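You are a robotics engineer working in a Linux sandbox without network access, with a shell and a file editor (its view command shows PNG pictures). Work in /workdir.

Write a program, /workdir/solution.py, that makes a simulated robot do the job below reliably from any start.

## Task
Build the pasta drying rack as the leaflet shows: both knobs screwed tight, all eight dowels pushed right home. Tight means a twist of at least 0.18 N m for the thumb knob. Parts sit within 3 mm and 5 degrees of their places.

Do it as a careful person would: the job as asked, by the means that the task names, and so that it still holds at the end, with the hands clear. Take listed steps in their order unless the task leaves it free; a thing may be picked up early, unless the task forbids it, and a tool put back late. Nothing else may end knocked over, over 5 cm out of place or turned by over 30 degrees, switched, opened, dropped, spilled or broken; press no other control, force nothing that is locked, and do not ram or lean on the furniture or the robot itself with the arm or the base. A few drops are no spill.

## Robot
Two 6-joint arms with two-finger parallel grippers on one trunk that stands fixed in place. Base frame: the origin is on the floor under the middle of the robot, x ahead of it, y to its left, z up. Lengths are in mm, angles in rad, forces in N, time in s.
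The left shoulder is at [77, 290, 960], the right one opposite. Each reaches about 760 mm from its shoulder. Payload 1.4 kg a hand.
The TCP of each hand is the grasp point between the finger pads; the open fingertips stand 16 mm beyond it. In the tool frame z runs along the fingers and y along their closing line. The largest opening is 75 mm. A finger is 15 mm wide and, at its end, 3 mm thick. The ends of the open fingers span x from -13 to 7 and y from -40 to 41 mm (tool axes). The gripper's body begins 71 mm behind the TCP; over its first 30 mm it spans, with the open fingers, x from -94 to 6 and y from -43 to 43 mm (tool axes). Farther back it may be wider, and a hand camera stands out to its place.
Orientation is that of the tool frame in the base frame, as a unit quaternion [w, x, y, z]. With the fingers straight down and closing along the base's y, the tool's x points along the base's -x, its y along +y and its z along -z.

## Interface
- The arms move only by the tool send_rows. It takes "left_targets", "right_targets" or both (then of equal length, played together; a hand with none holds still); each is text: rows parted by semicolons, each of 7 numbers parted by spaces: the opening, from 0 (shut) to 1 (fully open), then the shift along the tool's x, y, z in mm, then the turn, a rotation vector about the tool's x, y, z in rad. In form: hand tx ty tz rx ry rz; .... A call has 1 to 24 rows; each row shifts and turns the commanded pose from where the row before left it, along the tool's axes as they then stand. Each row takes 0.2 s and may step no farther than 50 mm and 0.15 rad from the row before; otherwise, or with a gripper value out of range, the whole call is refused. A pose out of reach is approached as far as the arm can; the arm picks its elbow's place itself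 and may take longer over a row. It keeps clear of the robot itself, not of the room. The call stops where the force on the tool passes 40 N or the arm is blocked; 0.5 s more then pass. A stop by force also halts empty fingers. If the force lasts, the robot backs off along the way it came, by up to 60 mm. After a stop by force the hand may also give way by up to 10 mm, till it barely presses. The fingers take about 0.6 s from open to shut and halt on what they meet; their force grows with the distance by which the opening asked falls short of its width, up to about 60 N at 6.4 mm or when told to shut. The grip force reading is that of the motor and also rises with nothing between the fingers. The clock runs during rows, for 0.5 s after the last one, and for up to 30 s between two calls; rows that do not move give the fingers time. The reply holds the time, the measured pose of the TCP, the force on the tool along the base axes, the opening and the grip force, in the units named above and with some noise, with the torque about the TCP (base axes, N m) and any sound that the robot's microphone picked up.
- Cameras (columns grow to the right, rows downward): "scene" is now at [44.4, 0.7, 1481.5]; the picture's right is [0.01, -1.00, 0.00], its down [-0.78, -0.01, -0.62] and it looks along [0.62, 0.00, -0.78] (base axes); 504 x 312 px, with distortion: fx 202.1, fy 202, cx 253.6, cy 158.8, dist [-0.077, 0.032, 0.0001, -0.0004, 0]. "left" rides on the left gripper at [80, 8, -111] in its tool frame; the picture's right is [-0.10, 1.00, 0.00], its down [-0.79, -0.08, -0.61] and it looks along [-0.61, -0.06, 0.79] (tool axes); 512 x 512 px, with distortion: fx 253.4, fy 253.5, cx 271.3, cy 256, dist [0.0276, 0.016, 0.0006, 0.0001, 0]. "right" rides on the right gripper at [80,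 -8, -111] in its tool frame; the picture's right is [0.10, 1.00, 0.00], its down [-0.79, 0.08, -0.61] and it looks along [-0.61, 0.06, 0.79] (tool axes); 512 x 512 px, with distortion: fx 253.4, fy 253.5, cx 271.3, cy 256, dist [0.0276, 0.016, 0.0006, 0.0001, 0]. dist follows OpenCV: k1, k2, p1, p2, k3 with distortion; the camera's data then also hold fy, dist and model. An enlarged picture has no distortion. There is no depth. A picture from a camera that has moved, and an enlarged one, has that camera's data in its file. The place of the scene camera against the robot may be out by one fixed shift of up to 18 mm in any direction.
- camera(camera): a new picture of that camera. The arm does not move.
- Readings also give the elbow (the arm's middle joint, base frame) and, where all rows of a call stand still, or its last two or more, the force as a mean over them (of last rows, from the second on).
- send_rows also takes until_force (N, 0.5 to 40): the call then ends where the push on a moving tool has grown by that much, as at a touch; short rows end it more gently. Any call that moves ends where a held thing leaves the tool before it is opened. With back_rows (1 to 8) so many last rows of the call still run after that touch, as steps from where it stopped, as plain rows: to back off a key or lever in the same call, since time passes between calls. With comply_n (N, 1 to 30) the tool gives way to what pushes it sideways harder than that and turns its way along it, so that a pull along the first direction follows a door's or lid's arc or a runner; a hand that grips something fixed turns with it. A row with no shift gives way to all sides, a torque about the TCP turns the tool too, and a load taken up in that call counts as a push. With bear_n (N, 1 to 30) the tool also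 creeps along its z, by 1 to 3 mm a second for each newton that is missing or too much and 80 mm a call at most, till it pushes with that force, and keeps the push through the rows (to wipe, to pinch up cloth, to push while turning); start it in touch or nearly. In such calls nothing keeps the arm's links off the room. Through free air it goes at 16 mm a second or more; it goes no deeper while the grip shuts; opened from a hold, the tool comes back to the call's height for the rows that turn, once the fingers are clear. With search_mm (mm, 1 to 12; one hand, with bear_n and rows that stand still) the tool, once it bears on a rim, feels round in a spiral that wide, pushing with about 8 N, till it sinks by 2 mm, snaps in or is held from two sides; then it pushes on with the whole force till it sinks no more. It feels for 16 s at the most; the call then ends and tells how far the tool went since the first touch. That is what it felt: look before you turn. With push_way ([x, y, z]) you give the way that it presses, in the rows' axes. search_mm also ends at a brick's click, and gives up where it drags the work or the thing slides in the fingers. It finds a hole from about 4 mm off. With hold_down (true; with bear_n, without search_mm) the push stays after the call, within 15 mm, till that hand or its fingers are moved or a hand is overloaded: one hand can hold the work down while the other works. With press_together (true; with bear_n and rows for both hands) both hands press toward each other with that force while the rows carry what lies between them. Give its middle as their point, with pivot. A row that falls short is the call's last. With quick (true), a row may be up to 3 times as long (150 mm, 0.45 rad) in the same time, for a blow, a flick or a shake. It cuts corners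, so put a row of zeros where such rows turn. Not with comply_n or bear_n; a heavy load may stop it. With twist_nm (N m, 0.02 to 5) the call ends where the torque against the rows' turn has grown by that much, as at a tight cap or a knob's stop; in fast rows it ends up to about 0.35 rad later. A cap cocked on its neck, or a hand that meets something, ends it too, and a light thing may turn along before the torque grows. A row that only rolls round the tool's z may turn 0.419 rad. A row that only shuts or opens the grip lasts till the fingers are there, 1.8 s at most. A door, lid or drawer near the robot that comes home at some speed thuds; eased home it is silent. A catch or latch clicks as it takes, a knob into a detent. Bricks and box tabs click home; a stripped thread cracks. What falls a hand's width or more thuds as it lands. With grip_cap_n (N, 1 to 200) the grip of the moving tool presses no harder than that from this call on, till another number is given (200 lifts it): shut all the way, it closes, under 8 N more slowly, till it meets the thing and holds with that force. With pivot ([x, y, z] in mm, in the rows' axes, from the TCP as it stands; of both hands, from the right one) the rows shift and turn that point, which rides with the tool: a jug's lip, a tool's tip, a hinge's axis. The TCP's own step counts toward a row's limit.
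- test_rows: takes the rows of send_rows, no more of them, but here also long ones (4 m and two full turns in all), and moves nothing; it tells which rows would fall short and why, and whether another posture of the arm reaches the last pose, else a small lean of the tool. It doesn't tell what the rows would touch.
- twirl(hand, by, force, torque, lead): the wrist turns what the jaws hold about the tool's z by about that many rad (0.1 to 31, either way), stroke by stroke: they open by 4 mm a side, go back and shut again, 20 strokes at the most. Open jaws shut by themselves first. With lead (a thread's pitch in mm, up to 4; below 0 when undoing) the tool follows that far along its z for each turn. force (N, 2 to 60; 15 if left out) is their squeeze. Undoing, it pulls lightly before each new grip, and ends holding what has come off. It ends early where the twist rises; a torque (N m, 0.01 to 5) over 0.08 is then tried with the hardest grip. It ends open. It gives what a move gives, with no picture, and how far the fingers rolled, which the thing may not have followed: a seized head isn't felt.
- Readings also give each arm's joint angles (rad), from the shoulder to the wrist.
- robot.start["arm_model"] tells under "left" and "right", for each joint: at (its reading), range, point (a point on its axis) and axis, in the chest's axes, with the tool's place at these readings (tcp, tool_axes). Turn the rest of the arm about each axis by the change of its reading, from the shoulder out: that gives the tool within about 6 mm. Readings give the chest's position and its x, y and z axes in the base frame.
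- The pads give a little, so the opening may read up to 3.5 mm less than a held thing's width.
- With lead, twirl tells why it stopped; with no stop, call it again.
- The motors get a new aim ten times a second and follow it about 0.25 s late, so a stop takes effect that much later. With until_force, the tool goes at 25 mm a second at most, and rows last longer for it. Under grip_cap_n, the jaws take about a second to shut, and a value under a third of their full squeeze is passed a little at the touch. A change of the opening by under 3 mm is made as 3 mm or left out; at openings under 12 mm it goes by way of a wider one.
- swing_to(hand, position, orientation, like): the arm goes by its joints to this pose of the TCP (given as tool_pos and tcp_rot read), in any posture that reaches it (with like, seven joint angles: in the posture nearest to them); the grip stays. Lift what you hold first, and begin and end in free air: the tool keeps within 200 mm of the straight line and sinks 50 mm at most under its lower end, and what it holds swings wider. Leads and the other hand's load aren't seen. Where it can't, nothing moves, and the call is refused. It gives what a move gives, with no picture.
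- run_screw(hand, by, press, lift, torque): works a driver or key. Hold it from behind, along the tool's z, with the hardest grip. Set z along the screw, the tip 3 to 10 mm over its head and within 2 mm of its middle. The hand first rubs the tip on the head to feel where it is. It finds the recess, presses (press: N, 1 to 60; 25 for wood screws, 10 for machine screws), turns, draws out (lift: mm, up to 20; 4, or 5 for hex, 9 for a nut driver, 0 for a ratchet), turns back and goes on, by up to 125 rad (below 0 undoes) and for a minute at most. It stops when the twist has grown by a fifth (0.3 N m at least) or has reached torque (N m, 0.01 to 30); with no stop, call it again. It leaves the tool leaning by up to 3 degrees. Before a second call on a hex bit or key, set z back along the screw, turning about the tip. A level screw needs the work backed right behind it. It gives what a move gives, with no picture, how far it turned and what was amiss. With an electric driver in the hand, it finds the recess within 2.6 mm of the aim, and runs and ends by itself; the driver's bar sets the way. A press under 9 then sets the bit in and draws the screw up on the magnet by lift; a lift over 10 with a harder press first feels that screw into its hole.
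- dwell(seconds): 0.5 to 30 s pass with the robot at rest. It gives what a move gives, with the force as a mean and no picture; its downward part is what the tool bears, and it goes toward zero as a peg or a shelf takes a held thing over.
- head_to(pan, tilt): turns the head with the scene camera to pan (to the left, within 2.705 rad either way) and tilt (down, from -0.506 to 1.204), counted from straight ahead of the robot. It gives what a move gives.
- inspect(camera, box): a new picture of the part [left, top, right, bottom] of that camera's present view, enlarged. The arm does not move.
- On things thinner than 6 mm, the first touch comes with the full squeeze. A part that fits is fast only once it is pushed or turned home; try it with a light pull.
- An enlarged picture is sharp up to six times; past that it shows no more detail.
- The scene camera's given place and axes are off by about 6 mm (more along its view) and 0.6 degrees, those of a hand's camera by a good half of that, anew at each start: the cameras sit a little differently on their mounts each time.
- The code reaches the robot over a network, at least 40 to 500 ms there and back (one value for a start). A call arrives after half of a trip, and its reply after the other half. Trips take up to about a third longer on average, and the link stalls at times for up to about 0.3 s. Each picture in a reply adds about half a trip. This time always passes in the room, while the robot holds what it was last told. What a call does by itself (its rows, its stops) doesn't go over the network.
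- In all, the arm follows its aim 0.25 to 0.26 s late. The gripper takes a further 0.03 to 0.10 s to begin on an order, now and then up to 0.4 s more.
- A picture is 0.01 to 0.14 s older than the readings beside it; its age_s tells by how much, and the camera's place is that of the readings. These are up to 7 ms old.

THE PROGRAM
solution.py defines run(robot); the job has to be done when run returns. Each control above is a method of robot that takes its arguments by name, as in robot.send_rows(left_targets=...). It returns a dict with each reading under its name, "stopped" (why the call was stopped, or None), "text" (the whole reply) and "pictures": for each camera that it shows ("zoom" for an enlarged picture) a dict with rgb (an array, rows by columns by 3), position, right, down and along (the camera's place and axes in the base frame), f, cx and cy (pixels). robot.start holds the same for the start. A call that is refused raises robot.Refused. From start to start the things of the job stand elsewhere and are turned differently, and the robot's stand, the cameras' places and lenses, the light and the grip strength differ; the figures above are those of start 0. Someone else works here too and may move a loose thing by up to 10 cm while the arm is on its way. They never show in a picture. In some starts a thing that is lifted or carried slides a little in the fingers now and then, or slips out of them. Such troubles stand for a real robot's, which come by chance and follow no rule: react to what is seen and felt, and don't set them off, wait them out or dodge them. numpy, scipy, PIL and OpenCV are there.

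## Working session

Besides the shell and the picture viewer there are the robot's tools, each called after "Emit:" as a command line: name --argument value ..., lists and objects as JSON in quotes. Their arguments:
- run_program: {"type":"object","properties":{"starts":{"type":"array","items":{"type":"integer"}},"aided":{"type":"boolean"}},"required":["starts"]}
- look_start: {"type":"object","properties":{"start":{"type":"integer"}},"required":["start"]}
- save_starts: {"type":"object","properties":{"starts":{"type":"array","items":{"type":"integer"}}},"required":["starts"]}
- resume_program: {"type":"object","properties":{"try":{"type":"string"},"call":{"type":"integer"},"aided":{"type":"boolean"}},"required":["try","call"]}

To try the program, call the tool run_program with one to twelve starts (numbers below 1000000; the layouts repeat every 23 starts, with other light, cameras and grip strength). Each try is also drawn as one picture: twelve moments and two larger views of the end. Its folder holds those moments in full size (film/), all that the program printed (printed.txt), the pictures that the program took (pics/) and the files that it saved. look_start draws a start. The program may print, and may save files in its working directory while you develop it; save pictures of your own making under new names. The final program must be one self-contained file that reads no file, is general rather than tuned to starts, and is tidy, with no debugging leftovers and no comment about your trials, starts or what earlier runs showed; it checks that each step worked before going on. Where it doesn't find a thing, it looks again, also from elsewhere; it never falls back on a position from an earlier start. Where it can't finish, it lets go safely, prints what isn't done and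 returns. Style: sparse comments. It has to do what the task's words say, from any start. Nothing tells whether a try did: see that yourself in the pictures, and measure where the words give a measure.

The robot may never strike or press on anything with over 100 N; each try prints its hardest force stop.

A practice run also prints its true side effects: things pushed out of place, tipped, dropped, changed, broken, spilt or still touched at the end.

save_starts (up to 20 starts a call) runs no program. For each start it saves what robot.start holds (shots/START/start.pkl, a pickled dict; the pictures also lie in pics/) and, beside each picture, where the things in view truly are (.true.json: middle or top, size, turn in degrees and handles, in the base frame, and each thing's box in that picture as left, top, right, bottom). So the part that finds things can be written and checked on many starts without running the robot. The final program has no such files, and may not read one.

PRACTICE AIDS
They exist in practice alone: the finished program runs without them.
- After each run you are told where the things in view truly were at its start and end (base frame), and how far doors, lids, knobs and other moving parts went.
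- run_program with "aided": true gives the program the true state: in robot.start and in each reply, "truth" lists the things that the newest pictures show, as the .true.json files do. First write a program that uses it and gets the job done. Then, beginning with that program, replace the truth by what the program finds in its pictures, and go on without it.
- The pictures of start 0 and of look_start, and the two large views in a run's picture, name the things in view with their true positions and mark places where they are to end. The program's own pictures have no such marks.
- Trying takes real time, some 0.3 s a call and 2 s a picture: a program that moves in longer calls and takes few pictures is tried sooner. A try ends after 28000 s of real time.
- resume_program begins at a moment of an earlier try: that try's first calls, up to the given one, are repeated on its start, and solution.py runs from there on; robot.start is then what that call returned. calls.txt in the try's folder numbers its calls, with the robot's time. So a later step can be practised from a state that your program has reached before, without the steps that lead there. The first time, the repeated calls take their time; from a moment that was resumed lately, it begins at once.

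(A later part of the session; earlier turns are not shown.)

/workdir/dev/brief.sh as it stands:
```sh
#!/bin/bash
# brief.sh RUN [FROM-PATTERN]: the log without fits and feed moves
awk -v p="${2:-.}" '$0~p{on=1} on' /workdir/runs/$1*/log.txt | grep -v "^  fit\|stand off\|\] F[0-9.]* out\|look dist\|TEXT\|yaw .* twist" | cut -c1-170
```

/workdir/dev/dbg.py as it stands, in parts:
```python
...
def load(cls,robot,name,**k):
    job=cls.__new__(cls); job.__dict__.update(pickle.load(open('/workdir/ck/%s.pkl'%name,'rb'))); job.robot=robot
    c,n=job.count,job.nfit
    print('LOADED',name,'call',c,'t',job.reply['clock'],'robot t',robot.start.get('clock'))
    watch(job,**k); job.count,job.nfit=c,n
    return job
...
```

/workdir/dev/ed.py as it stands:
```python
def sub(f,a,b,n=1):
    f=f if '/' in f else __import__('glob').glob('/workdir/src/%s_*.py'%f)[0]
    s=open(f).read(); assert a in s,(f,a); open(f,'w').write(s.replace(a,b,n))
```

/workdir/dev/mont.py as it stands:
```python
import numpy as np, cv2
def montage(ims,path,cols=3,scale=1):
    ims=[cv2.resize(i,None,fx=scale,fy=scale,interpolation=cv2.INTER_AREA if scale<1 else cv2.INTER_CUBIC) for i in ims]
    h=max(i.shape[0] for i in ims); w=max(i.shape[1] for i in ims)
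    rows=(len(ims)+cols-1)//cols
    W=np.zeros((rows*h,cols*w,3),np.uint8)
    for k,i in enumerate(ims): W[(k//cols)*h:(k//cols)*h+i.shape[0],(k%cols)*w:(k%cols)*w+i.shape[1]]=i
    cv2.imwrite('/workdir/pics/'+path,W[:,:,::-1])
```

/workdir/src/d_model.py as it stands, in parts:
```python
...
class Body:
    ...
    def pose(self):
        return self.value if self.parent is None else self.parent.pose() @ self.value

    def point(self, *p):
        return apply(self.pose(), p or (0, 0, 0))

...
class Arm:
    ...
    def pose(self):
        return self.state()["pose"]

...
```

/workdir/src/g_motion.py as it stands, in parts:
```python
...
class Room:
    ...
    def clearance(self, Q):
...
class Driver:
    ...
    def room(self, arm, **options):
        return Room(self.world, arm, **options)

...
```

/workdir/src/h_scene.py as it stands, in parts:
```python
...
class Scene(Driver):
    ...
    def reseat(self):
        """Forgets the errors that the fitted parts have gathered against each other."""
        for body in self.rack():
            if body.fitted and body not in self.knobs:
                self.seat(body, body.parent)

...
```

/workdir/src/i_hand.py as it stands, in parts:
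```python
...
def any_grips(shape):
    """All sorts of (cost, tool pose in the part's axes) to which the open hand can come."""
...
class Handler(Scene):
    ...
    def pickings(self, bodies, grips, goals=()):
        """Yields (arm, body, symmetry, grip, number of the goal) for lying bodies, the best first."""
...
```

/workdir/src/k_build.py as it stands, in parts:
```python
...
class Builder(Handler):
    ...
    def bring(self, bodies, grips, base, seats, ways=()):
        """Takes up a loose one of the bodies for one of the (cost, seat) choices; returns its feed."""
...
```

```bash
cd /workdir; dev/brief.sh 065 | head -60; dev/brief.sh 066 | head -40
```

```text
LOADED call 771 t 983.1 robot t 983.3
STEP recover [False] call 771 t 983 real 0
ALONG dowel 99 support 0.55 -> 0.56 moved [ 0.4  0.  -0. ] 1.3s
ALONG dowel 99 support 0.44 -> 0.44 moved [ 0.1  0.  -0. ] 1.4s
   sighting dowel 0.58 10 False 0.92 65 [286.8  150.83 753.97] [-0.03  0.01  1.  ]
STEP set_dowel [21.0, 1] call 787 t 983 real 16
   plan left dowel [450.05 387.18 767.44] [ 1.65 -0.    7.01] [ 0.26  0.   -0.97] 8
STEP confirm [] call 837 t 1044 real 66
   standing out dowel 0.42 1.0 1.0
STEP set_dowel [-21.0, 1] call 839 t 1044 real 70
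   plan left dowel [490.13 386.42 767.4 ] [ 1.65 -0.    7.01] [ 0.26  0.   -0.97] 9
STEP confirm [] call 913 t 1117 real 147
   standing out dowel 0.43 0.94 1.0
STEP set_dowel [-63.0, 1] call 915 t 1117 real 149
   fetch right dowel 7 [ 0.58  0.   -9.04] [-0.17  0.    0.98]
   at route:104 < route:103 < travel:227 < go:242 < take:251 call 917
TROUBLE NoWay('no clear way for the right arm')
STEP recover [False] call 917 t 1135 real 179
STEP set_dowel [-63.0, 1] call 931 t 1135 real 190
   fetch right dowel 7 [-0.58  0.    9.04] [ 0.17  0.   -0.98]
   at route:104 < route:103 < travel:227 < go:242 < take:251 call 931
TROUBLE NoWay('no clear way for the right arm')
STEP recover [False] call 931 t 1135 real 213
STEP set_dowel [-63.0, 1] call 945 t 1135 real 226
   fetch right dowel 7 [ 0.58  0.   -9.04] [-0.17  0.    0.98]
   at route:104 < route:103 < travel:227 < go:242 < take:251 call 945
TROUBLE NoWay('no clear way for the right arm')
STEP recover [True] call 945 t 1135 real 248
STEP set_dowel [-63.0, 1] call 959 t 1135 real 261
   fetch right dowel 7 [-0.58  0.    9.04] [ 0.17  0.   -0.98]
   at route:104 < route:103 < travel:227 < go:242 < take:251 call 959
TROUBLE NoWay('no clear way for the right arm')
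STEP recover [False] call 959 t 1135 real 284
ALONG dowel 99 support 0.55 -> 0.93 moved [-0.5  0.  -0. ] 1.2s
STEP set_dowel [-63.0, 1] call 973 t 1135 real 297
   fetch right dowel 7 [ 0.58  0.   -9.04] [-0.17  0.    0.98]
   at route:104 < route:103 < travel:227 < go:242 < take:251 call 973
TROUBLE NoWay('no clear way for the right arm')
STEP recover [False] call 973 t 1135 real 319
STEP set_dowel [-63.0, 1] call 987 t 1135 real 331
   fetch right dowel 7 [-0.58  0.    9.04] [ 0.17  0.   -0.98]
   at route:104 < route:103 < travel:227 < go:242 < take:251 call 987
TROUBLE NoWay('no clear way for the right arm')
STEP recover [False] call 987 t 1135 real 354
STEP set_dowel [-63.0, 1] call 1001 t 1135 real 367
   fetch right dowel 7 [ 0.58  0.   -9.04] [-0.17  0.    0.98]
   at route:104 < route:103 < travel:227 < go:242 < take:251 call 1001
TROUBLE NoWay('no clear way for the right arm')
Traceback (most recent call last):
  File "/workdir/src/i_hand.py", line 239, in go
    self.travel(arm, X, opening)
    ~~~~~~~~~~~^^^^^^^^^^^^^^^^^
  File "/workdir/src/g_motion.py", line 227, in travel
    way = room.route(arm.true_q(), goal, self.world.rng)
  File "/workdir/src/g_motion.py", line 103, in route
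    return self.route(start, goal, rng, 8.0)
           ~~~~~~~~~~^^^^^^^^^^^^^^^^^^^^^^^
  File "/workdir/src/g_motion.py", line 104, in route
    raise NoWay(f"no clear way for the {arm.side} arm")
g_motion.NoWay: no clear way for the right arm
LOADED call 1137 t 1368.6 robot t 1368.7
STEP recover [False] call 1137 t 1369 real 0
   sighting dowel 0.64 6 False 0.92 79 [ 427.71 -388.45  758.32] [-0.01  0.03  1.  ]
STEP set_dowel [-21.0, -1] call 1148 t 1369 real 8
   plan right dowel [ 427.71 -388.45  758.32] [ 1.65 -0.    7.01] [ 0.26  0.   -0.97] 7
ALONG dowel 99 support 0.73 -> 0.73 moved [0. 0. 0.] 0.0s
   plan right dowel [ 432.   -397.68  754.76] [ 1.65 -0.    7.01] [ 0.26  0.   -0.97] 7
STEP confirm [] call 1224 t 1444 real 70
   standing out dowel 0.57 1.0 1.0
STEP set_dowel [-63.0, -1] call 1226 t 1444 real 73
   plan right dowel [ 502.7  -222.46  766.64] [ 1.65 -0.    7.01] [ 0.26  0.   -0.97] 7
STEP confirm [] call 1299 t 1511 real 128
   standing out dowel 0.52 1.0 1.0
STEP look_over [] call 1301 t 1511 real 130
   standing out dowel -0.63 1.0 1.0
   standing out dowel -0.39 1.0 1.0
   standing out dowel -0.35 0.98 1.0
   standing out dowel -0.3 1.0 1.0
   standing out dowel 0.67 1.0 1.0
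   standing out dowel 0.44 1.0 1.0
   standing out dowel 0.4 0.99 1.0
   standing out dowel 0.34 1.0 1.0
   askew [-0.6  1.5 -1.4  0.1  1.9 -0.3  2.1  0.4 -1.1]
LOOK truth lean [ 0. -1.] knobs z [980.0, 980.0] side [ 2.   2.  -1.1 -0.2 -0.9  0.1 -3.  -1.1] out [ 1.  0.  1.  1. -0.  0.  0. -1.] z [-2. -2. -3. -2. -2. -2. -2. -2.]
LOOK  est. lean -0.6 side [ 1.5  1.9 -1.4  0.1 -0.4  1.1 -2.1  0.3] yaws [170.0, 84.0, 173.0, 171.0, 1.0, 85.0, 93.0, 166.0] -93.0
STEP straighten [] call 1307 t 1517 real 144
   straighten left dowel [63. 77.] 1.0 0.16 [ 0.42  0.   -0.91]
   nudge 2.58
STEP straighten [] call 1317 t 1538 real 151
   straighten left dowel [-21.  77.] -1.0 0.27 [ 0.57  0.   -0.82]
   nudge 1.07
STEP straighten [] call 1327 t 1548 real 157
   straighten left dowel [21. 77.] 1.0 0.26 [ 0.57  0.   -0.82]
   nudge 3.15
STEP straighten [] call 1337 t 1557 real 162
   straighten right dowel [-21. -77.] 1.0 0.28 [ 0.57  0.   -0.82]
   nudge 1.97
STEP straighten [] call 1346 t 1568 real 168
   straighten right dowel [ 21. -77.] -1.0 0.28 [ 0.71  0.   -0.71]
   nudge 1.93
```

```bash
cd /workdir/dev; cat > /tmp/t.py <<'EOF'
import sys; sys.path.insert(0,'/workdir/dev')
from dbg import *
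job=Job.__new__(Job); job.__dict__.update(pickle.load(open('/workdir/runs/065_start466/ck%s.pkl'%sys.argv[1],'rb')))
d=[d for d in job.dowels if not d.fitted and d.point()[1]>100 and d.point()[0]<330]
print([x.pose() for x in d]); print('foot',job.foot.pose())
t=time.time()
picks=list(islice(job.pickings(d,any_grips(d[0].shape)),200))
print(len(picks),time.time()-t)
for arm,body,S,g,_ in picks[:40]:
    X=body.pose()@S@g
    Q,m=arm.ik(X@BACKS)
    print(arm.side,X[:3,3],X[:3,2],X[:3,0],m.min().round(2),job.room(arm,alone=True,width=30).clearance(Q).round(0))
EOF
python3 /tmp/t.py 915; python3 /tmp/t.py 787 | head -30
```

```text
[array([[  0.93,   0.37,  -0.03, 286.72],
       [ -0.37,   0.93,   0.01, 150.87],
       [  0.04,   0.  ,   1.  , 754.03],
       [  0.  ,   0.  ,   0.  ,   1.  ]])]
foot [[  1.     0.01   0.   404.19]
 [ -0.01   1.    -0.    54.46]
 [ -0.     0.     1.   763.42]
 [  0.     0.     0.     1.  ]]
26 11.972694158554077
right [286.38 149.3  762.94] [-0.07  0.21 -0.98] [ 0.93 -0.34 -0.14] 0.39 [ 3.  8. 11.  8.]
right [286.38 149.3  762.94] [-0.07  0.21 -0.98] [ 0.93 -0.34 -0.14] 0.39 [ 3.  8. 11.  8.]
right [284.74 149.23 766.63] [-0.07  0.21 -0.98] [ 0.93 -0.34 -0.14] 0.39 [ 6. 10. 12.  4.]
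right [284.74 149.23 766.63] [-0.07  0.21 -0.98] [ 0.93 -0.34 -0.14] 0.39 [ 6. 10. 12.  4.]
right [291.26 146.87 765.68] [-0.07  0.21 -0.98] [ 0.93 -0.34 -0.14] 0.39 [ 4.  7. 10.  5.]
right [291.26 146.87 765.68] [-0.07  0.21 -0.98] [ 0.93 -0.34 -0.14] 0.39 [ 4.  7. 10.  5.]
right [285.49 151.34 762.99] [ 0.03 -0.01 -1.  ] [ 0.93 -0.37  0.04] 0.17 [5. 7. 7. 2.]
right [285.49 151.34 762.99] [ 0.03 -0.01 -1.  ] [ 0.93 -0.37  0.04] 0.17 [5. 7. 7. 2.]
right [286.95 150.76 763.08] [-0.13  0.05 -0.99] [ 0.92 -0.36 -0.14] 0.15 [ 5.  9. 16. 12.]
right [286.95 150.76 763.08] [-0.13  0.05 -0.99] [ 0.92 -0.36 -0.14] 0.15 [ 5.  9. 16. 12.]
right [248.01 166.21 760.85] [-0.44  0.17 -0.88] [ 0.82 -0.32 -0.47] 0.12 [ 3.  8. 16. 18.]
right [248.01 166.21 760.85] [-0.44  0.17 -0.88] [ 0.82 -0.32 -0.47] 0.12 [ 3.  8. 16. 18.]
right [288.41 150.18 762.9 ] [-0.29  0.12 -0.95] [ 0.88 -0.35 -0.31] 0.11 [ 5.  8. 14. 14.]
right [288.41 150.18 762.9 ] [-0.29  0.12 -0.95] [ 0.88 -0.35 -0.31] 0.11 [ 5.  8. 14. 14.]
right [285.56 151.3  766.83] [-0.13  0.05 -0.99] [ 0.92 -0.36 -0.14] 0.15 [ 8. 11. 18.  8.]
right [285.56 151.3  766.83] [-0.13  0.05 -0.99] [ 0.92 -0.36 -0.14] 0.15 [ 8. 11. 18.  8.]
right [292.   148.75 765.86] [-0.13  0.05 -0.99] [ 0.92 -0.36 -0.14] 0.15 [ 8. 10. 15.  9.]
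right [292.   148.75 765.86] [-0.13  0.05 -0.99] [ 0.92 -0.36 -0.14] 0.15 [ 8. 10. 15.  9.]
right [247.89 166.25 764.88] [-0.44  0.17 -0.88] [ 0.82 -0.32 -0.47] 0.11 [ 7. 10. 19. 19.]
right [247.89 166.25 764.88] [-0.44  0.17 -0.88] [ 0.82 -0.32 -0.47] 0.11 [ 7. 10. 19. 19.]
right [253.64 163.97 761.6 ] [-0.44  0.17 -0.88] [ 0.82 -0.32 -0.47] 0.11 [ 4.  8. 16. 12.]
right [253.64 163.97 761.6 ] [-0.44  0.17 -0.88] [ 0.82 -0.32 -0.47] 0.11 [ 4.  8. 16. 12.]
right [287.64 150.48 766.85] [-0.29  0.12 -0.95] [ 0.88 -0.35 -0.31] 0.11 [ 8. 10. 16. 16.]
right [287.64 150.48 766.85] [-0.29  0.12 -0.95] [ 0.88 -0.35 -0.31] 0.11 [ 8. 10. 16. 16.]
right [293.83 148.02 764.69] [-0.29  0.12 -0.95] [ 0.88 -0.35 -0.31] 0.1 [ 7.  9. 10.  9.]
right [293.83 148.02 764.69] [-0.29  0.12 -0.95] [ 0.88 -0.35 -0.31] 0.1 [ 7.  9. 10.  9.]
[array([[  0.93,   0.37,  -0.03, 286.8 ],
       [ -0.37,   0.93,   0.01, 150.83],
       [  0.04,   0.  ,   1.  , 753.97],
       [  0.  ,   0.  ,   0.  ,   1.  ]])]
foot [[  1.     0.02  -0.   404.4 ]
 [ -0.02   1.    -0.    55.67]
 [  0.     0.     1.   763.42]
 [  0.     0.     0.     1.  ]]
64 11.696008682250977
left [288.   152.01 762.87] [-0.03 -0.17 -0.98] [-0.93  0.37 -0.04] 0.81 [ 3.  9. 19. 30.]
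left [288.   152.01 762.87] [-0.03 -0.17 -0.98] [-0.93  0.37 -0.04] 0.81 [ 3.  9. 19. 30.]
left [289.43 151.39 762.62] [-0.19 -0.11 -0.98] [-0.91  0.39  0.14] 0.69 [ 2.  8. 18. 19.]
left [289.43 151.39 762.62] [-0.19 -0.11 -0.98] [-0.91  0.39  0.14] 0.69 [ 2.  8. 18. 19.]
left [244.58 172.35 764.52] [-0.25 -0.26 -0.93] [-0.9   0.42  0.13] 0.8 [ 2. 11. 22. 35.]
left [244.58 172.35 764.52] [-0.25 -0.26 -0.93] [-0.9   0.42  0.13] 0.8 [ 2. 11. 22. 35.]
left [250.12 167.57 764.15] [-0.19 -0.11 -0.98] [-0.91  0.39  0.14] 0.79 [ 4. 10. 21. 35.]
left [250.12 167.57 764.15] [-0.19 -0.11 -0.98] [-0.91  0.39  0.14] 0.79 [ 4. 10. 21. 35.]
left [245.88 169.49 765.29] [-0.35 -0.04 -0.94] [-0.86  0.41  0.3 ] 0.6 [ 5. 10. 21. 28.]
left [245.88 169.49 765.29] [-0.35 -0.04 -0.94] [-0.86  0.41  0.3 ] 0.6 [ 5. 10. 21. 28.]
left [251.92 166.66 763.17] [-0.35 -0.04 -0.94] [-0.86  0.41  0.3 ] 0.59 [ 3.  9. 19. 25.]
left [251.92 166.66 763.17] [-0.35 -0.04 -0.94] [-0.86  0.41  0.3 ] 0.59 [ 3.  9. 19. 25.]
left [246.71 171.54 764.7 ] [-0.41 -0.18 -0.9 ] [-0.84  0.46  0.29] 0.59 [ 2. 10. 21. 24.]
left [246.71 171.54 764.7 ] [-0.41 -0.18 -0.9 ] [-0.84  0.46  0.29] 0.59 [ 2. 10. 21. 24.]
left [284.26 156.41 765.58] [-0.09 -0.33 -0.94] [-0.93  0.37 -0.04] 0.82 [ 3. 11. 22. 36.]
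left [284.26 156.41 765.58] [-0.09 -0.33 -0.94] [-0.93  0.37 -0.04] 0.82 [ 3. 11. 22. 36.]
left [283.46 154.46 766.14] [-0.03 -0.17 -0.98] [-0.93  0.37 -0.04] 0.82 [ 6. 11. 22. 34.]
left [283.46 154.46 766.14] [-0.03 -0.17 -0.98] [-0.93  0.37 -0.04] 0.82 [ 6. 11. 22. 34.]
left [290.76 153.83 765.83] [-0.09 -0.33 -0.94] [-0.93  0.37 -0.04] 0.8 [ 4. 11. 22. 36.]
left [290.76 153.83 765.83] [-0.09 -0.33 -0.94] [-0.93  0.37 -0.04] 0.8 [ 4. 11. 22. 36.]
left [289.96 151.88 766.39] [-0.03 -0.17 -0.98] [-0.93  0.37 -0.04] 0.8 [ 6. 11. 21. 33.]
```

```bash
cd /workdir; cat > /tmp/e.py <<'EOF'
from ed import sub
sub('k','''        near = [dowel for dowel in self.dowels if (inv(self.foot.pose()) @ dowel.pose())[1, 3] * side > 0 and dowel.known and not dowel.fitted]
        self.reseat()
        feed = self.bring(near or self.dowels, DOWEL_GRIPS, self.beam, seats)
''','''        loose = [dowel for dowel in self.dowels if dowel.known and not dowel.fitted]
        near = [dowel for dowel in loose if (inv(self.foot.pose()) @ dowel.pose())[1, 3] * side > 0]
        # One that has fallen goes first, before the growing rack bars the way to it.
        fallen = [dowel for dowel in near if abs(dowel.value[2, 3] - DOWEL_REST) > 4]
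        self.reseat()
        feed = self.bring(fallen or near or self.dowels, DOWEL_GRIPS, self.beam, seats)
''')
EOF
cd dev; python3 - < /tmp/e.py
```

```text
(no output)
```

Emit:
resume_program --try "064_start466" --call 771 --aided true

```text
start 466: the program ran to its end; ended at 1847 s after 970 calls; force stops 0; side effects: none; picture: runs/067_start466/film.png
truly, at the start (base frame, mm): pasta rack foot middle [466.0, 126.0, 762.0], turned 106.0 degrees; pasta rack post middle [580.0, -44.0, 864.0], turned -91.0 degrees; pasta rack post middle [578.0, -124.0, 864.0], turned -91.0 degrees; pasta rack beam middle [469.0, 266.0, 767.0], turned 92.0 degrees; drying dowel middle [372.0, 390.0, 766.0], turned 179.0 degrees; drying dowel middle [412.0, 389.0, 766.0], turned 179.0 degrees; drying dowel middle [452.0, 389.0, 766.0], turned 179.0 degrees; drying dowel middle [492.0, 388.0, 766.0], turned 179.0 degrees; drying dowel middle [362.0, -210.0, 766.0], turned 179.0 degrees; drying dowel middle [402.0, -211.0, 766.0], turned 179.0 degrees; drying dowel middle [442.0, -211.0, 766.0], turned 179.0 degrees; drying dowel middle [482.0, -212.0, 766.0], turned 179.0 degrees; thumb knob middle [524.0, -63.0, 760.0], turned -65.0 degrees; thumb knob middle [341.0, -67.0, 760.0], turned 37.0 degrees; blue work board middle [482.0, 88.0, 754.0], turned -91.0 degrees
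truly, at the end (base frame, mm): pasta rack foot middle [408.0, 57.0, 762.0], turned 89.0 degrees; pasta rack post middle [507.0, 56.0, 866.0], turned -92.0 degrees; pasta rack post middle [308.0, 58.0, 866.0], turned -93.0 degrees; pasta rack beam middle [407.0, 56.0, 957.0], turned 89.0 degrees; drying dowel middle [471.0, 133.0, 954.0], turned 174.0 degrees; drying dowel middle [430.0, 136.0, 954.0], turned -2.0 degrees; drying dowel middle [387.0, 134.0, 955.0], turned 178.0 degrees; drying dowel middle [345.0, 134.0, 955.0], turned 175.0 degrees; drying dowel middle [470.0, -21.0, 955.0], turned 60.0 degrees; drying dowel middle [428.0, -21.0, 955.0], turned 73.0 degrees; drying dowel middle [386.0, -21.0, 955.0], turned 92.0 degrees; drying dowel middle [344.0, -20.0, 955.0], turned 92.0 degrees; thumb knob middle [308.0, 58.0, 980.0], turned 164.0 degrees; thumb knob middle [507.0, 56.0, 980.0], turned -169.0 degrees; yellow t-shirt middle [610.0, -497.0, 772.0], its own corners (two of the hem, then the upper outer ends) [[615.0, -576.0, 741.0], [606.0, -504.0, 741.0], [709.0, -448.0, 741.0], [534.0, -552.0, 741.0]], the middle of its top edge [633.0, -413.0, 745.0], 20% lying open; checked towel middle [625.0, 620.0, 764.0], its own corners [[522.0, 706.0, 745.0], [599.0, 626.0, 741.0], [743.0, 628.0, 741.0], [659.0, 512.0, 742.0]], 16% lying open
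TROUBLE Trouble('the dowel would not go in')
TROUBLE Trouble('the dowel would not go home')
The rack is built; the knobs took 0.35 and 0.42 N m.
FINISHED call 1740 t 1837.7
FINISHED truth lean [-1. -1.] knobs z [980.0, 980.0] side [0.1 1.1 0.1 0.1 0.8 0.8 0.8 0.8] out [ 1.  3.  1.  0. -1. -0.  0. -0.] z [-3. -3. -2. -2. -2. -2. -2. -2.]
```

```bash
cd /workdir; dev/brief.sh 067 | head -120
```

```text
LOADED call 771 t 983.1 robot t 983.3
STEP recover [False] call 771 t 983 real 0
ALONG dowel 99 support 0.69 -> 0.69 moved [0. 0. 0.] 0.0s
   sighting dowel 0.59 10 False 0.92 65 [286.81 150.83 754.02] [-0.03  0.01  1.  ]
STEP set_dowel [21.0, 1] call 787 t 983 real 10
   plan left dowel [286.81 150.83 754.02] [ 4.58 -0.   12.96] [ 0.09  0.   -1.  ] 9
   at enter:165 < set_dowel:401 < step:89 call 1004
TROUBLE Trouble('the dowel would not go in')
STEP recover [False] call 1004 t 1167 real 159
STEP set_dowel [21.0, 1] call 1026 t 1176 real 170
   plan left dowel [268.27 480.45 986.75] [ 4.92 -5.31  9.15] [ 0.03  0.5  -0.87] 7
STEP confirm [] call 1137 t 1276 real 264
   standing out dowel 4.16 0.81 1.0
   standing out dowel 1.05 0.82 1.0
STEP set_dowel [-21.0, 1] call 1180 t 1316 real 309
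   plan left dowel [450.06 387.21 767.4 ] [ 1.65 -0.    7.01] [ 0.26  0.   -0.97] 9
STEP confirm [] call 1254 t 1388 real 370
   standing out dowel 18.52 0.74 1.0
ALONG dowel 36 support 0.20 -> 0.20 moved [-0.1 -0.   0.1] 1.4s
ALONG dowel 36 support 0.15 -> 0.15 moved [-0.  0.  0.] 1.4s
   at press_home:180 < confirm:135 < step:89 call 1274
TROUBLE Trouble('the dowel would not go home')
STEP recover [False] call 1274 t 1404 real 393
ALONG dowel 99 support 0.74 -> 0.74 moved [0. 0. 0.] 0.0s
STEP set_dowel [-21.0, 1] call 1294 t 1415 real 407
   plan left dowel [267.84 478.29 998.32] [ 2.71 -0.5   0.9 ] [ 0.3   0.47 -0.83] 7
ALONG dowel 36 support 0.04 -> 0.99 moved [19.4  0.  -0.1] 0.9s
STEP confirm [] call 1335 t 1454 real 441
   standing out dowel 0.28 0.93 1.0
STEP set_dowel [-63.0, 1] call 1337 t 1454 real 444
   plan left dowel [490.2 386.4 767.4] [ 1.65 -0.    7.01] [ 0.26  0.   -0.97] 9
STEP confirm [] call 1388 t 1508 real 486
   standing out dowel -1.05 0.96 0.92
STEP set_dowel [63.0, -1] call 1390 t 1508 real 489
   plan right dowel [ 358.3  -211.57  767.44] [ 1.65 -0.    7.01] [ 0.26  0.   -0.97] 5
STEP confirm [] call 1466 t 1578 real 549
   standing out dowel 0.5 0.96 1.0
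STEP set_dowel [21.0, -1] call 1468 t 1578 real 552
   plan right dowel [ 398.61 -213.04  767.28] [ 1.65 -0.    7.01] [ 0.26  0.   -0.97] 6
STEP confirm [] call 1540 t 1642 real 608
   standing out dowel 0.56 0.99 1.0
STEP set_dowel [-21.0, -1] call 1542 t 1642 real 610
   plan right dowel [ 438.68 -213.33  767.47] [ 1.65 -0.    7.01] [ 0.26  0.   -0.97] 6
STEP confirm [] call 1593 t 1690 real 649
   standing out dowel 0.65 1.0 1.0
STEP set_dowel [-63.0, -1] call 1595 t 1690 real 651
   plan right dowel [ 478.67 -214.4   767.56] [ 1.65 -0.    7.01] [ 0.26  0.   -0.97] 6
STEP confirm [] call 1667 t 1755 real 705
   standing out dowel 0.68 1.0 1.0
STEP look_over [] call 1669 t 1755 real 707
   standing out dowel -0.44 1.0 1.0
   standing out dowel -0.39 1.0 1.0
   standing out dowel -0.29 0.96 1.0
   standing out dowel 1.17 1.0 1.0
   standing out dowel 0.38 0.99 1.0
   standing out dowel 0.42 1.0 1.0
   standing out dowel -0.35 1.0 1.0
   standing out dowel 0.36 0.9 1.0
   askew [-0.4  1.4 -1.6  1.6 -2.5 -0.1  0.2 -2.3 -1.2]
LOOK truth lean [-1. -1.] knobs z [980.0, 980.0] side [ 2.2 -1.9 -0.9  2.1  2.8  1.8  0.8  0.8] out [ 1.  3.  1.  0. -1. -0.  0. -0.] z [-3. -3. -2. -2. -2. -2. -2. -2.]
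LOOK  est. lean -0.4 side [ 1.4 -2.5 -1.6  1.6  2.3  1.2  0.1 -0.2] yaws [173.0, 0.0, 179.0, 173.0, 93.0, 92.0, 92.0, 91.0] 89.0
STEP straighten [] call 1675 t 1761 real 721
   straighten left dowel [63. 77.] 1.0 0.26 [ 0.71  0.   -0.71]
   nudge 1.96
STEP straighten [] call 1684 t 1781 real 727
   straighten left dowel [-21.  77.] -1.0 0.18 [ 0.09  0.17 -0.98]
   nudge 2.9
STEP straighten [] call 1693 t 1790 real 732
   straighten left dowel [-63.  77.] 1.0 0.29 [ 0.09  0.5  -0.86]
   nudge 0.9
STEP straighten [] call 1702 t 1799 real 737
   straighten left dowel [21. 77.] -1.0 0.28 [ 0.57  0.14 -0.81]
   nudge 2.75
STEP straighten [] call 1714 t 1811 real 743
   straighten right dowel [ 63. -77.] -1.0 0.23 [ 0.82  0.2  -0.54]
   nudge 2.21
STEP straighten [] call 1723 t 1821 real 749
   straighten right dowel [ 21. -77.] -1.0 0.27 [ 0.71  0.12 -0.7 ]
   nudge 1.79
STEP look_over [] call 1732 t 1830 real 753
   standing out dowel -0.39 1.0 1.0
   standing out dowel -0.43 0.99 1.0
   standing out dowel -0.1 0.93 1.0
   standing out dowel 1.35 1.0 1.0
   standing out dowel 0.37 0.99 1.0
   standing out dowel 0.42 1.0 1.0
   standing out dowel 0.24 1.0 1.0
   standing out dowel 0.43 0.9 1.0
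   askew [-0.4 -0.2 -0.4 -0.4  0.3 -0.1  0.2 -0.8  0.2]
LOOK truth lean [-1. -1.] knobs z [980.0, 980.0] side [0.1 1.1 0.1 0.1 0.8 0.8 0.8 0.8] out [ 1.  3.  1.  0. -1. -0.  0. -0.] z [-3. -3. -2. -2. -2. -2. -2. -2.]
LOOK  est. lean -0.4 side [-0.2  0.3 -0.4 -0.4  0.8 -0.2  0.1 -0.2] yaws [174.0, -2.0, 178.0, 175.0, 60.0, 73.0, 92.0, 92.0] 89.0
The rack is built; the knobs took 0.35 and 0.42 N m.
FINISHED call 1740 t 1837.7
FINISHED truth lean [-1. -1.] knobs z [980.0, 980.0] side [0.1 1.1 0.1 0.1 0.8 0.8 0.8 0.8] out [ 1.  3.  1.  0. -1. -0.  0. -0.] z [-3. -3. -2. -2. -2. -2. -2. -2.]
```

```bash
cd /workdir; python3 - <<'EOF'
import glob,re,numpy as np
C=[];L=[]
for f in sorted(glob.glob('runs/05[3-9]*/log.txt')+glob.glob('runs/06*/log.txt')):
    step=None;cur=[]
    for l in open(f):
        if l.startswith('STEP'):
            step=l.split()[1]; first=True
        m=re.match(r'   standing out dowel (\S+) (\S+) (\S+)',l)
        if m and float(m[2])>0.55:
            if step=='confirm' and first: C.append(float(m[1])); first=False
            if step=='look_over': L.append(float(m[1]))
C=np.array(C);L=np.array(L)
e=[-9,-2,-1.5,-1,-.5,0,.5,.75,1,1.25,1.5,2,3,30]
print(e);print(np.histogram(C,e)[0]);print(np.histogram(L,e)[0])
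EOF
awk '/STEP set_dowel \[21.0, 1\] call 787/{on=1} on' runs/067_start466/log.txt | grep -v "^  fit\|stand off" | cut -c1-150 | head -90
```

```text
[-9, -2, -1.5, -1, -0.5, 0, 0.5, 0.75, 1, 1.25, 1.5, 2, 3, 30]
[ 0  0  1  4  1 24 47 17  3  0  0  0  3]
[ 0  0  0 14 91 56 27 10  1  1  0  0  0]
STEP set_dowel [21.0, 1] call 787 t 983 real 10
   plan left dowel [286.81 150.83 754.02] [ 4.58 -0.   12.96] [ 0.09  0.   -1.  ] 9
   look dist 48.2 aside [-0.3 -0.  -2.8] doubt 0.58 in hand [ 5.2 -0.   9.9] [  -1.6 -171.9  -30.1]
   look dist 48.2 aside [-0.1 -0.  -2.7] doubt 0.35 in hand [ 5.2 -0.1  9.6] [  -1.6 -171.7  -30.1]
  [802] F0 out 40.0 dist 41.6 aside [ 1.1 -0.  -2. ] ang [ 0.1 -0.2 -0.1] trim [0. 0. 0.] [0. 0. 0.] F [0.1 1.1 0.5] w 10.9
  [803] F0 out 38.0 dist 38.4 aside [ 0.5 -0.  -0.4] ang [ 0.  0. -0.] trim [ 0.4 -0.  -0.7] [ 0.  -0.1 -0. ] F [-0.1  1.  -0.3] w 10.9
  [804] F0 out 36.0 dist 36.6 aside [ 1.3 -0.   0.1] ang [ 0.1 -0.   0.1] trim [ 0.6 -0.  -0.8] [ 0.1 -0.1 -0. ] F [-2.1  1.3 -1.4] w 10.9
  [805] F0 out 34.0 dist 35.8 aside [ 0.2 -0.   0.9] ang [-0.  -0.1  0.1] trim [ 1.  -0.  -0.8] [ 0.1 -0.1  0. ] F [-3.3  1.8 -0.2] w 10.9
  [806] F0 out 32.0 dist 33.7 aside [-0.4  0.   0. ] ang [ 0.1 -0.1  0.2] trim [ 1.1 -0.  -0.5] [ 0.1 -0.1  0.1] F [-1.7  1.4 -1.2] w 10.9
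  [807] F0 out 30.0 dist 31.6 aside [-0.6  0.  -0.4] ang [0.1 0.2 0.1] trim [ 0.9 -0.  -0.5] [ 0.1 -0.2  0.1] F [-1.2  1.4 -1.2] w 10.9
  [808] F0 out 28.0 dist 29.4 aside [-0.1  0.  -0. ] ang [0.1 0.2 0. ] trim [ 0.7 -0.  -0.6] [ 0.2 -0.1  0.1] F [-1.2  1.2 -0.9] w 10.9
  [809] F0 out 26.0 dist 27.3 aside [-0.1  0.   0.5] ang [0.1 0.2 0.1] trim [ 0.7 -0.  -0.6] [ 0.2 -0.   0.1] F [-2.1  1.9 -1. ] w 10.9
   look dist 26.6 aside [-0.4  0.   0.4] doubt 0.28 in hand [ 5.2 -0.1  9.4] [  -1.4 -171.6  -30.1]
  [813] F0 out 24.8 dist 26.1 aside [ 0.6 -0.   0.2] ang [0.  0.1 0.1] trim [ 0.6 -0.  -0.6] [ 0.3 -0.   0.2] F [-4.8  1.9 -2.5] w 10.9
  [814] F0 out 23.6 dist 25.7 aside [ 1.1 -0.   0.4] ang [-0.   0.1  0.3] trim [ 0.8 -0.  -0.5] [0.3 0.  0.2] F [-1.2  1.3 -1.1] w 10.9
  [815] F0 out 22.4 dist 23.2 aside [-0.1  0.  -0.4] ang [ 0.2  0.1 -0.2] trim [ 1.  -0.  -0.4] [0.2 0.  0.3] F [-2.2  1.6 -1.5] w 10.9
  [816] F0 out 21.2 dist 22.9 aside [-0.3  0.   0.1] ang [ 0.1 -0.  -0. ] trim [ 1.  -0.  -0.5] [0.3 0.  0.2] F [-2.2  2.  -0.9] w 10.9
  [817] F0 out 20.0 dist 21.5 aside [ 0.1 -0.  -0.4] ang [-0.1  0.   0.1] trim [ 0.9 -0.  -0.5] [0.3 0.  0.2] F [-2.   2.  -0.6] w 10.9
  [818] F0 out 18.0 dist 19.7 aside [-0.7  0.  -0.4] ang [-0.2  0.1 -0.1] trim [ 0.9 -0.  -0.5] [0.3 0.  0.2] F [-4.1  4.  -3.7] w 10.9
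  [819] F0 out 16.0 dist 18.2 aside [ 0.3 -0.   0.1] ang [-0.4 -0.1 -0. ] trim [ 0.9 -0.  -0.5] [0.3 0.  0.2] F [-1.5  2.1 -1.7] w 10.9
  [820] F0 out 14.0 dist 17.1 aside [ 0.2 -0.  -0.1] ang [-0.6 -0.2 -0.2] trim [ 0.9 -0.  -0.5] [0.3 0.  0.2] F [-3.7  5.5 -2.5] w 10.9
  [821] F0 out 12.0 dist 16.1 aside [ 0.1 -0.   0.1] ang [-0.7  0.  -0.4] trim [ 0.9 -0.  -0.5] [0.3 0.  0.2] F [-6.4  6.5 -3.8] w 10.9
  [822] F0 out 10.0 dist 15.7 aside [-0.1  0.  -0.1] ang [-0.9 -0.2 -0.6] trim [ 0.9 -0.  -0.5] [0.3 0.  0.2] F [-1.1  2.5 -0.2] w 10.9
  [823] F0 out 8.0 dist 14.9 aside [ 0.4 -0.  -0.2] ang [-1.3 -0.3 -0.8] trim [ 0.9 -0.  -0.5] [0.3 0.  0.2] F [ 1.4 -0.7  0.9] w 10.9
  [824] F0 out 13.4 dist 15.6 aside [ 0.4 -0.  -0.4] ang [-1.2 -0.1 -0.4] trim [ 0.5 -0.  -0.3] [0.3 0.  0.2] F [ 2.3 -1.6  1.9] w 10.9
   look dist 18.4 aside [-0.5  0.   0.1] doubt 0.28 in hand [ 5.2 -0.   9.4] [  -1.3 -171.5  -30.1]
  [828] F0 out 22.4 dist 21.4 aside [ 0.1 -0.   0.7] ang [-0.6 -0.2 -0.2] trim [ 0.5 -0.  -0.3] [0.3 0.  0.2] F [ 0.1  0.1 -0.6] w 10.9
  [829] F0 out 35.0 dist 33.0 aside [-0.7 -0.   2.3] ang [-0.7 -0.3 -0.1] trim [ 0.9 -0.  -0.5] [0.3 0.  0.2] F [ 5.3 -4.6  1.2] w 10.9
  [830] F0 out 33.0 dist 32.6 aside [-0.9 -0.   1.6] ang [-0.6 -0.1 -0.2] trim [ 0.7 -0.   0.3] [ 0.1 -0.1  0.2] F [ 2.6 -1.2  2. ] w 10.9
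  [831] F0 out 31.0 dist 30.1 aside [ 0.5 -0.   1.2] ang [-0.1 -0.3  0. ] trim [ 0.3 -0.   0.9] [-0.1 -0.1  0.1] F [-1.9  3.3 -0.4] w 10.9
  [832] F0 out 29.0 dist 30.0 aside [ 0.5 -0.   0.8] ang [ 0.  -0.2 -0.1] trim [ 0.5 -0.   1.3] [-0.2 -0.2  0.1] F [ 0.2  0.3 -1.1] w 10.9
  [833] F0 out 27.0 dist 26.8 aside [-0.1  0.  -2. ] ang [0.2 0.1 0. ] trim [ 0.7 -0.   1.5] [-0.1 -0.3  0.1] F [-4.   2.8 -2.2] w 10.9
  [834] F0 out 25.8 dist 26.1 aside [-0.8  0.  -1.6] ang [0.2 0.1 0. ] trim [ 0.6 -0.   1.1] [-0.1 -0.3  0.1] F [1.2 0.8 1.2] w 10.9
  [835] F0 out 24.6 dist 25.7 aside [-0.8  0.  -1.3] ang [0.2 0.1 0. ] trim [ 0.5 -0.   0.7] [-0.1 -0.2  0.1] F [-1.1  1.3 -1.1] w 10.9
  [836] F0 out 23.4 dist 23.6 aside [-1.1  0.  -0.9] ang [0.2 0.1 0. ] trim [ 0.3 -0.   0.4] [-0.  -0.2  0.1] F [-6.3  3.7 -4.4] w 10.9
  [837] F0 out 22.2 dist 23.1 aside [-0.7  0.  -0.8] ang [ 0.1 -0.  -0.1] trim [ 0.  -0.   0.2] [ 0.  -0.2  0.1] F [-1.8  1.4  0.3] w 10.9
  [838] F0 out 21.0 dist 22.4 aside [-0.3  0.  -0.7] ang [-0.   0.1 -0.2] trim [-0.1 -0.   0.1] [ 0.  -0.2  0.1] F [1.7 0.8 2.8] w 10.9
  [839] F0 out 19.0 dist 20.5 aside [ 0.9 -0.   0.6] ang [-0.2 -0.1 -0.1] trim [-0.1 -0.   0.1] [ 0.  -0.2  0.1] F [-1.5  1.5 -0.3] w 10.9
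  [840] F0 out 17.0 dist 18.1 aside [ 1.1 -0.   0.7] ang [-0.2  0.  -0.1] trim [-0.1 -0.   0.1] [ 0.  -0.2  0.1] F [-2.1  1.8 -1.4] w 10.9
  [841] F0 out 15.0 dist 15.3 aside [ 0.9 -0.   0.7] ang [-0.   0.1  0. ] trim [-0.1 -0.   0.1] [ 0.  -0.2  0.1] F [-2.1  1.2 -1.2] w 10.9
  [842] F0 out 13.0 dist 12.6 aside [ 0.7 -0.   0.2] ang [ 0.1 -0.1 -0.1] trim [-0.1 -0.   0.1] [ 0.  -0.2  0.1] F [-3.3  1.3 -1.1] w 10.9
  [843] F0 out 11.1 dist 12.1 aside [ 1.2 -0.   0.2] ang [ 0.1 -0.  -0.1] trim [-0.8  0.  -0.1] [ 0.  -0.2  0.1] F [-0.8  1.3 -1.5] w 10.9
   look dist 8.3 aside [ 1.1 -0.  -3. ] doubt 2.70 in hand [ 5.2 -0.  10.8] [  -0.4 -174.8  -30.6]
  [847] F0 out 12.3 dist 12.5 aside [ 0.3 -0.   0.3] ang [ 0.2  0.2 -0.1] trim [-0.8  0.  -0.1] [ 0.  -0.2  0.1] F [ 2.4 -0.5 -0.6] w 10.9
  [848] F0 out 35.0 dist 32.6 aside [ 0.4 -0.   1.1] ang [-0.2  0.1 -0. ] trim [-0.1 -0.   0.1] [ 0.  -0.2  0.1] F [ 1.8 -2.8  0.5] w 10.9
  [849] F0 out 33.0 dist 32.8 aside [ 0.2 -0.   0.1] ang [-0.2  0.2 -0.1] trim [ 0.  -0.   0.4] [-0.  -0.2  0. ] F [ 2.2 -1.1  1. ] w 10.9
  [850] F0 out 31.0 dist 32.7 aside [ 0.2 -0.   0.2] ang [-0.2  0.1 -0.1] trim [ 0.1 -0.   0.5] [-0.1 -0.1  0. ] F [-4.5  2.4 -2.4] w 10.9
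  [851] F0 out 29.0 dist 30.3 aside [-0.9  0.  -1.2] ang [ 0.2  0.1 -0.1] trim [ 0.1 -0.   0.5] [-0.2 -0.1 -0. ] F [-3.5  1.9 -1.5] w 10.9
  [852] F0 out 27.0 dist 29.1 aside [-0.5  0.  -0.3] ang [ 0.1 -0.  -0.2] trim [-0.2 -0.   0.1] [-0.2 -0.  -0.1] F [-1.3  1.7 -0.7] w 10.9
  [853] F0 out 25.0 dist 25.7 aside [ 0.4 -0.  -0.7] ang [ 0.3  0.1 -0.1] trim [-0.3 -0.   0. ] [-0.1 -0.  -0.1] F [ 3.1 -0.9  2.4] w 10.9
  [854] F0 out 23.8 dist 24.9 aside [ 0.9 -0.  -0.5] ang [0.3 0.  0. ] trim [-0.2 -0.  -0.2] [-0.  -0.  -0.1] F [-0.9  0.9  0.4] w 10.9
  [855] F0 out 22.6 dist 22.9 aside [ 0.9 -0.   0.9] ang [-0.  -0.1  0.1] trim [-0.  -0.  -0.3] [ 0.  -0.  -0.1] F [-1.7  0.8 -1.9] w 10.9
  [856] F0 out 21.4 dist 21.5 aside [ 0.7 -0.   1. ] ang [-0.  -0.1  0.1] trim [ 0.2 -0.  -0.1] [ 0.  -0.  -0.1] F [-5.1  3.5 -2.2] w 10.9
  [857] F0 out 19.4 dist 20.7 aside [-0.4  0.   0.5] ang [-0.  -0.1  0.1] trim [ 0.2 -0.  -0.1] [ 0.  -0.  -0.1] F [-1.5  2.3 -1.1] w 10.9
  [858] F0 out 17.4 dist 18.8 aside [ 0.5 -0.   0.3] ang [-0.  -0.1  0.1] trim [ 0.2 -0.  -0.1] [ 0.  -0.  -0.1] F [-1.9  2.5 -1.1] w 10.9
  [859] F0 out 15.4 dist 17.4 aside [ 0.1 -0.   0.6] ang [-0.2 -0.3  0. ] trim [ 0.2 -0.  -0.1] [ 0.  -0.  -0.1] F [-3.   1.6 -0.7] w 10.9
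  [860] F0 out 13.4 dist 15.5 aside [ 0.6 -0.   0.2] ang [-0.4 -0.3 -0.1] trim [ 0.2 -0.  -0.1] [ 0.  -0.  -0.1] F [-1.5  2.2 -0.9] w 10.9
  [861] F0 out 11.4 dist 13.1 aside [ 0.4 -0.   0.4] ang [-0.4 -0.3  0.1] trim [ 0.2 -0.  -0.1] [ 0.  -0.  -0.1] F [-2.8  2.1 -0.9] w 10.9
  [862] F0 out 11.6 dist 12.9 aside [ 0.6 -0.   0.3] ang [-0.4 -0.1  0.1] trim [-0.2 -0.  -0.4] [ 0.  -0.  -0.1] F [1.4 0.1 0.2] w 10.9
   look dist 12.8 aside [ 1.2 -0.  -3.3] doubt 2.27 in hand [ 5.2  0.  10.8] [  -0.3 -175.1  -30.7]
  [866] F0 out 16.8 dist 14.3 aside [-0.1  0.   0.3] ang [-0.  -0.2  0. ] trim [-0.2 -0.  -0.4] [ 0.  -0.  -0.1] F [ 1.3 -2.4  0.9] w 10.9
  [867] F0 out 35.0 dist 33.6 aside [ 0.4 -0.   1.6] ang [-0.1 -0.2  0.1] trim [ 0.2 -0.  -0.1] [ 0.  -0.  -0.1] F [ 5.6 -6.1  3.1] w 10.9
  [868] F0 out 33.0 dist 33.5 aside [ 0.5 -0.   1.9] ang [-0.1 -0.2  0.1] trim [ 0.3 -0.   0.5] [ 0.  -0.1 -0.1] F [ 1.5 -1.1 -0.2] w 10.9
  [869] F0 out 31.0 dist 32.3 aside [ 0.3 -0.   0.6] ang [-0.1 -0.1 -0. ] trim [ 0.5 -0.   1.2] [-0.  -0.2 -0. ] F [ 0.5  0.2 -1.2] w 10.9
  [870] F0 out 29.0 dist 30.7 aside [-0.6  0.  -1. ] ang [ 0.2  0.  -0. ] trim [ 0.6 -0.   1.4] [-0.  -0.2 -0. ] F [-7.4  5.3 -4. ] w 10.9
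  [871] F0 out 27.0 dist 28.2 aside [-0.3  0.  -1.4] ang [ 0.2  0.1 -0. ] trim [ 0.4 -0.   1.1] [ 0.  -0.2 -0. ] F [-1.5  1.5 -1. ] w 10.9
  [872] F0 out 25.8 dist 27.0 aside [-0.8  0.  -1.5] ang [0.2 0.1 0.2] trim [ 0.3 -0.   0.7] [ 0.1 -0.2 -0.1] F [-5.   4.5 -3.1] w 10.9
  [873] F0 out 24.6 dist 24.8 aside [ 0.4 -0.  -1. ] ang [0.1 0.2 0.2] trim [ 0.2 -0.   0.4] [ 0.1 -0.2 -0. ] F [-1.   1.1 -1.4] w 10.9
  [874] F0 out 23.4 dist 24.1 aside [ 0.5 -0.  -0.8] ang [0.  0.1 0.2] trim [ 0.2 -0.   0.2] [ 0.1 -0.1  0. ] F [-2.9  1.  -1.3] w 10.9
  [875] F0 out 22.2 dist 22.3 aside [ 1.4 -0.  -1.1] ang [0.1 0.2 0.2] trim [ 0.4 -0.   0. ] [ 0.2 -0.1  0.1] F [-0.6  0.3 -1. ] w 10.9
  [876] F0 out 20.2 dist 20.9 aside [ 0.9 -0.  -0.1] ang [ 0.1 -0.   0.1] trim [ 0.4 -0.   0. ] [ 0.2 -0.1  0.1] F [-5.8  4.3 -3.1] w 10.9
  [877] F0 out 18.2 dist 20.2 aside [ 1.3 -0.  -0.8] ang [-0.1 -0.   0.1] trim [ 0.4 -0.   0. ] [ 0.2 -0.1  0.1] F [-5.9  3.3 -2.1] w 10.9
  [878] F0 out 16.2 dist 18.5 aside [ 0.5 -0.   0.4] ang [-0.2 -0.   0.1] trim [ 0.4 -0.   0. ] [ 0.2 -0.1  0.1] F [-1.3  1.8 -1.7] w 10.9
  [879] F0 out 14.2 dist 15.8 aside [ 0.3 -0.   0.3] ang [-0.2 -0.1  0.1] trim [ 0.4 -0.   0. ] [ 0.2 -0.1  0.1] F [-2.1  2.6 -1.3] w 10.9
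  [880] F0 out 12.2 dist 14.6 aside [ 0.3 -0.   0.4] ang [-0.2 -0.2  0.1] trim [ 0.4 -0.   0. ] [ 0.2 -0.1  0.1] F [-2.2  1.7 -1.2] w 10.9
  [881] F0 out 13.1 dist 14.5 aside [ 0.4 -0.   0.3] ang [-0.2 -0.2  0.1] trim [ 0.1 -0.  -0.4] [ 0.2 -0.1  0.1] F [1.3 0.2 1.1] w 10.9
   look dist 13.7 aside [ 1.2 -0.  -3.5] doubt 2.02 in hand [ 5.2  0.  10.7] [  -0.3 -175.2  -30.7]
  [885] F0 out 17.7 dist 15.4 aside [-0.2  0.   0.3] ang [-0.2 -0.   0.2] trim [ 0.1 -0.  -0.4] [ 0.2 -0.1  0.1] F [ 1.3 -2.2  1.4] w 10.9
  [886] F0 out 35.0 dist 34.6 aside [-1.1  0.   1.4] ang [-0.3 -0.2  0.1] trim [ 0.4 -0.   0. ] [ 0.2 -0.1  0.1] F [ 3.6 -2.8  2.4] w 10.9
  [887] F0 out 33.0 dist 34.0 aside [-1.2  0.   0.7] ang [-0.2  0.  -0.1] trim [-0.  -0.   0.5] [ 0.  -0.2  0.1] F [ 6.4 -3.1  2.4] w 10.9
  [888] F0 out 31.0 dist 32.8 aside [-0.9  0.   0.7] ang [-0.   0.  -0.4] trim [-0.5 -0.   0.8] [-0.  -0.2  0.1] F [-0.3  0.6  0. ] w 10.9
  [889] F0 out 29.0 dist 30.8 aside [ 0.5 -0.   0.4] ang [-0.2 -0.1 -0.1] trim [-0.8 -0.   1. ] [-0.  -0.1 -0. ] F [-3.4  3.1 -2.1] w 10.9
  [890] F0 out 27.0 dist 28.4 aside [-0.2  0.  -1.9] ang [0.1 0.2 0. ] trim [-0.6 -0.   1.2] [-0.1 -0.2 -0.1] F [ 2.3 -2.6  1.3] w 10.9
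  [891] F0 out 25.8 dist 27.8 aside [ 0.2  0.  -1.5] ang [0.1 0.1 0.2] trim [-0.7 -0.   0.7] [-0.1 -0.1 -0.1] F [-0.9  1.6 -1. ] w 10.9
  [892] F0 out 24.6 dist 25.7 aside [ 1.3 -0.  -0.9] ang [0.2 0.  0.3] trim [-0.6 -0.   0.4] [-0.1 -0.1 -0. ] F [-0.7  0.5 -0.5] w 10.9
  [893] F0 out 23.4 dist 24.5 aside [ 1.7 -0.  -1.1] ang [ 0.2 -0.   0.3] trim [-0.3 -0.   0.2] [-0.  -0.1  0. ] F [-0.5  0.4 -0.2] w 10.9
  [894] F0 out 22.2 dist 23.7 aside [ 1.6 -0.   0.2] ang [ 0.2 -0.2  0.3] trim [ 0. -0. -0.] [ 0.  -0.1  0.1] F [-2.1  1.9 -1.2] w 10.9
  [895] F0 out 21.0 dist 22.5 aside [ 0.6 -0.   0.4] ang [ 0.2 -0.2  0.3] trim [ 0.4 -0.   0. ] [ 0.  -0.1  0.2] F [-2.1  1.4 -1.8] w 10.9
  [896] F0 out 19.0 dist 20.3 aside [ 1.3 -0.   0.5] ang [ 0.1 -0.   0.2] trim [ 0.4 -0.   0. ] [ 0.  -0.1  0.2] F [-1.   1.4 -0.4] w 10.9
  [897] F0 out 17.0 dist 19.2 aside [ 0.3 -0.   0. ] ang [ 0.2 -0.   0.2] trim [ 0.4 -0.   0. ] [ 0.  -0.1  0.2] F [-5.6  4.9 -4.8] w 10.9
```

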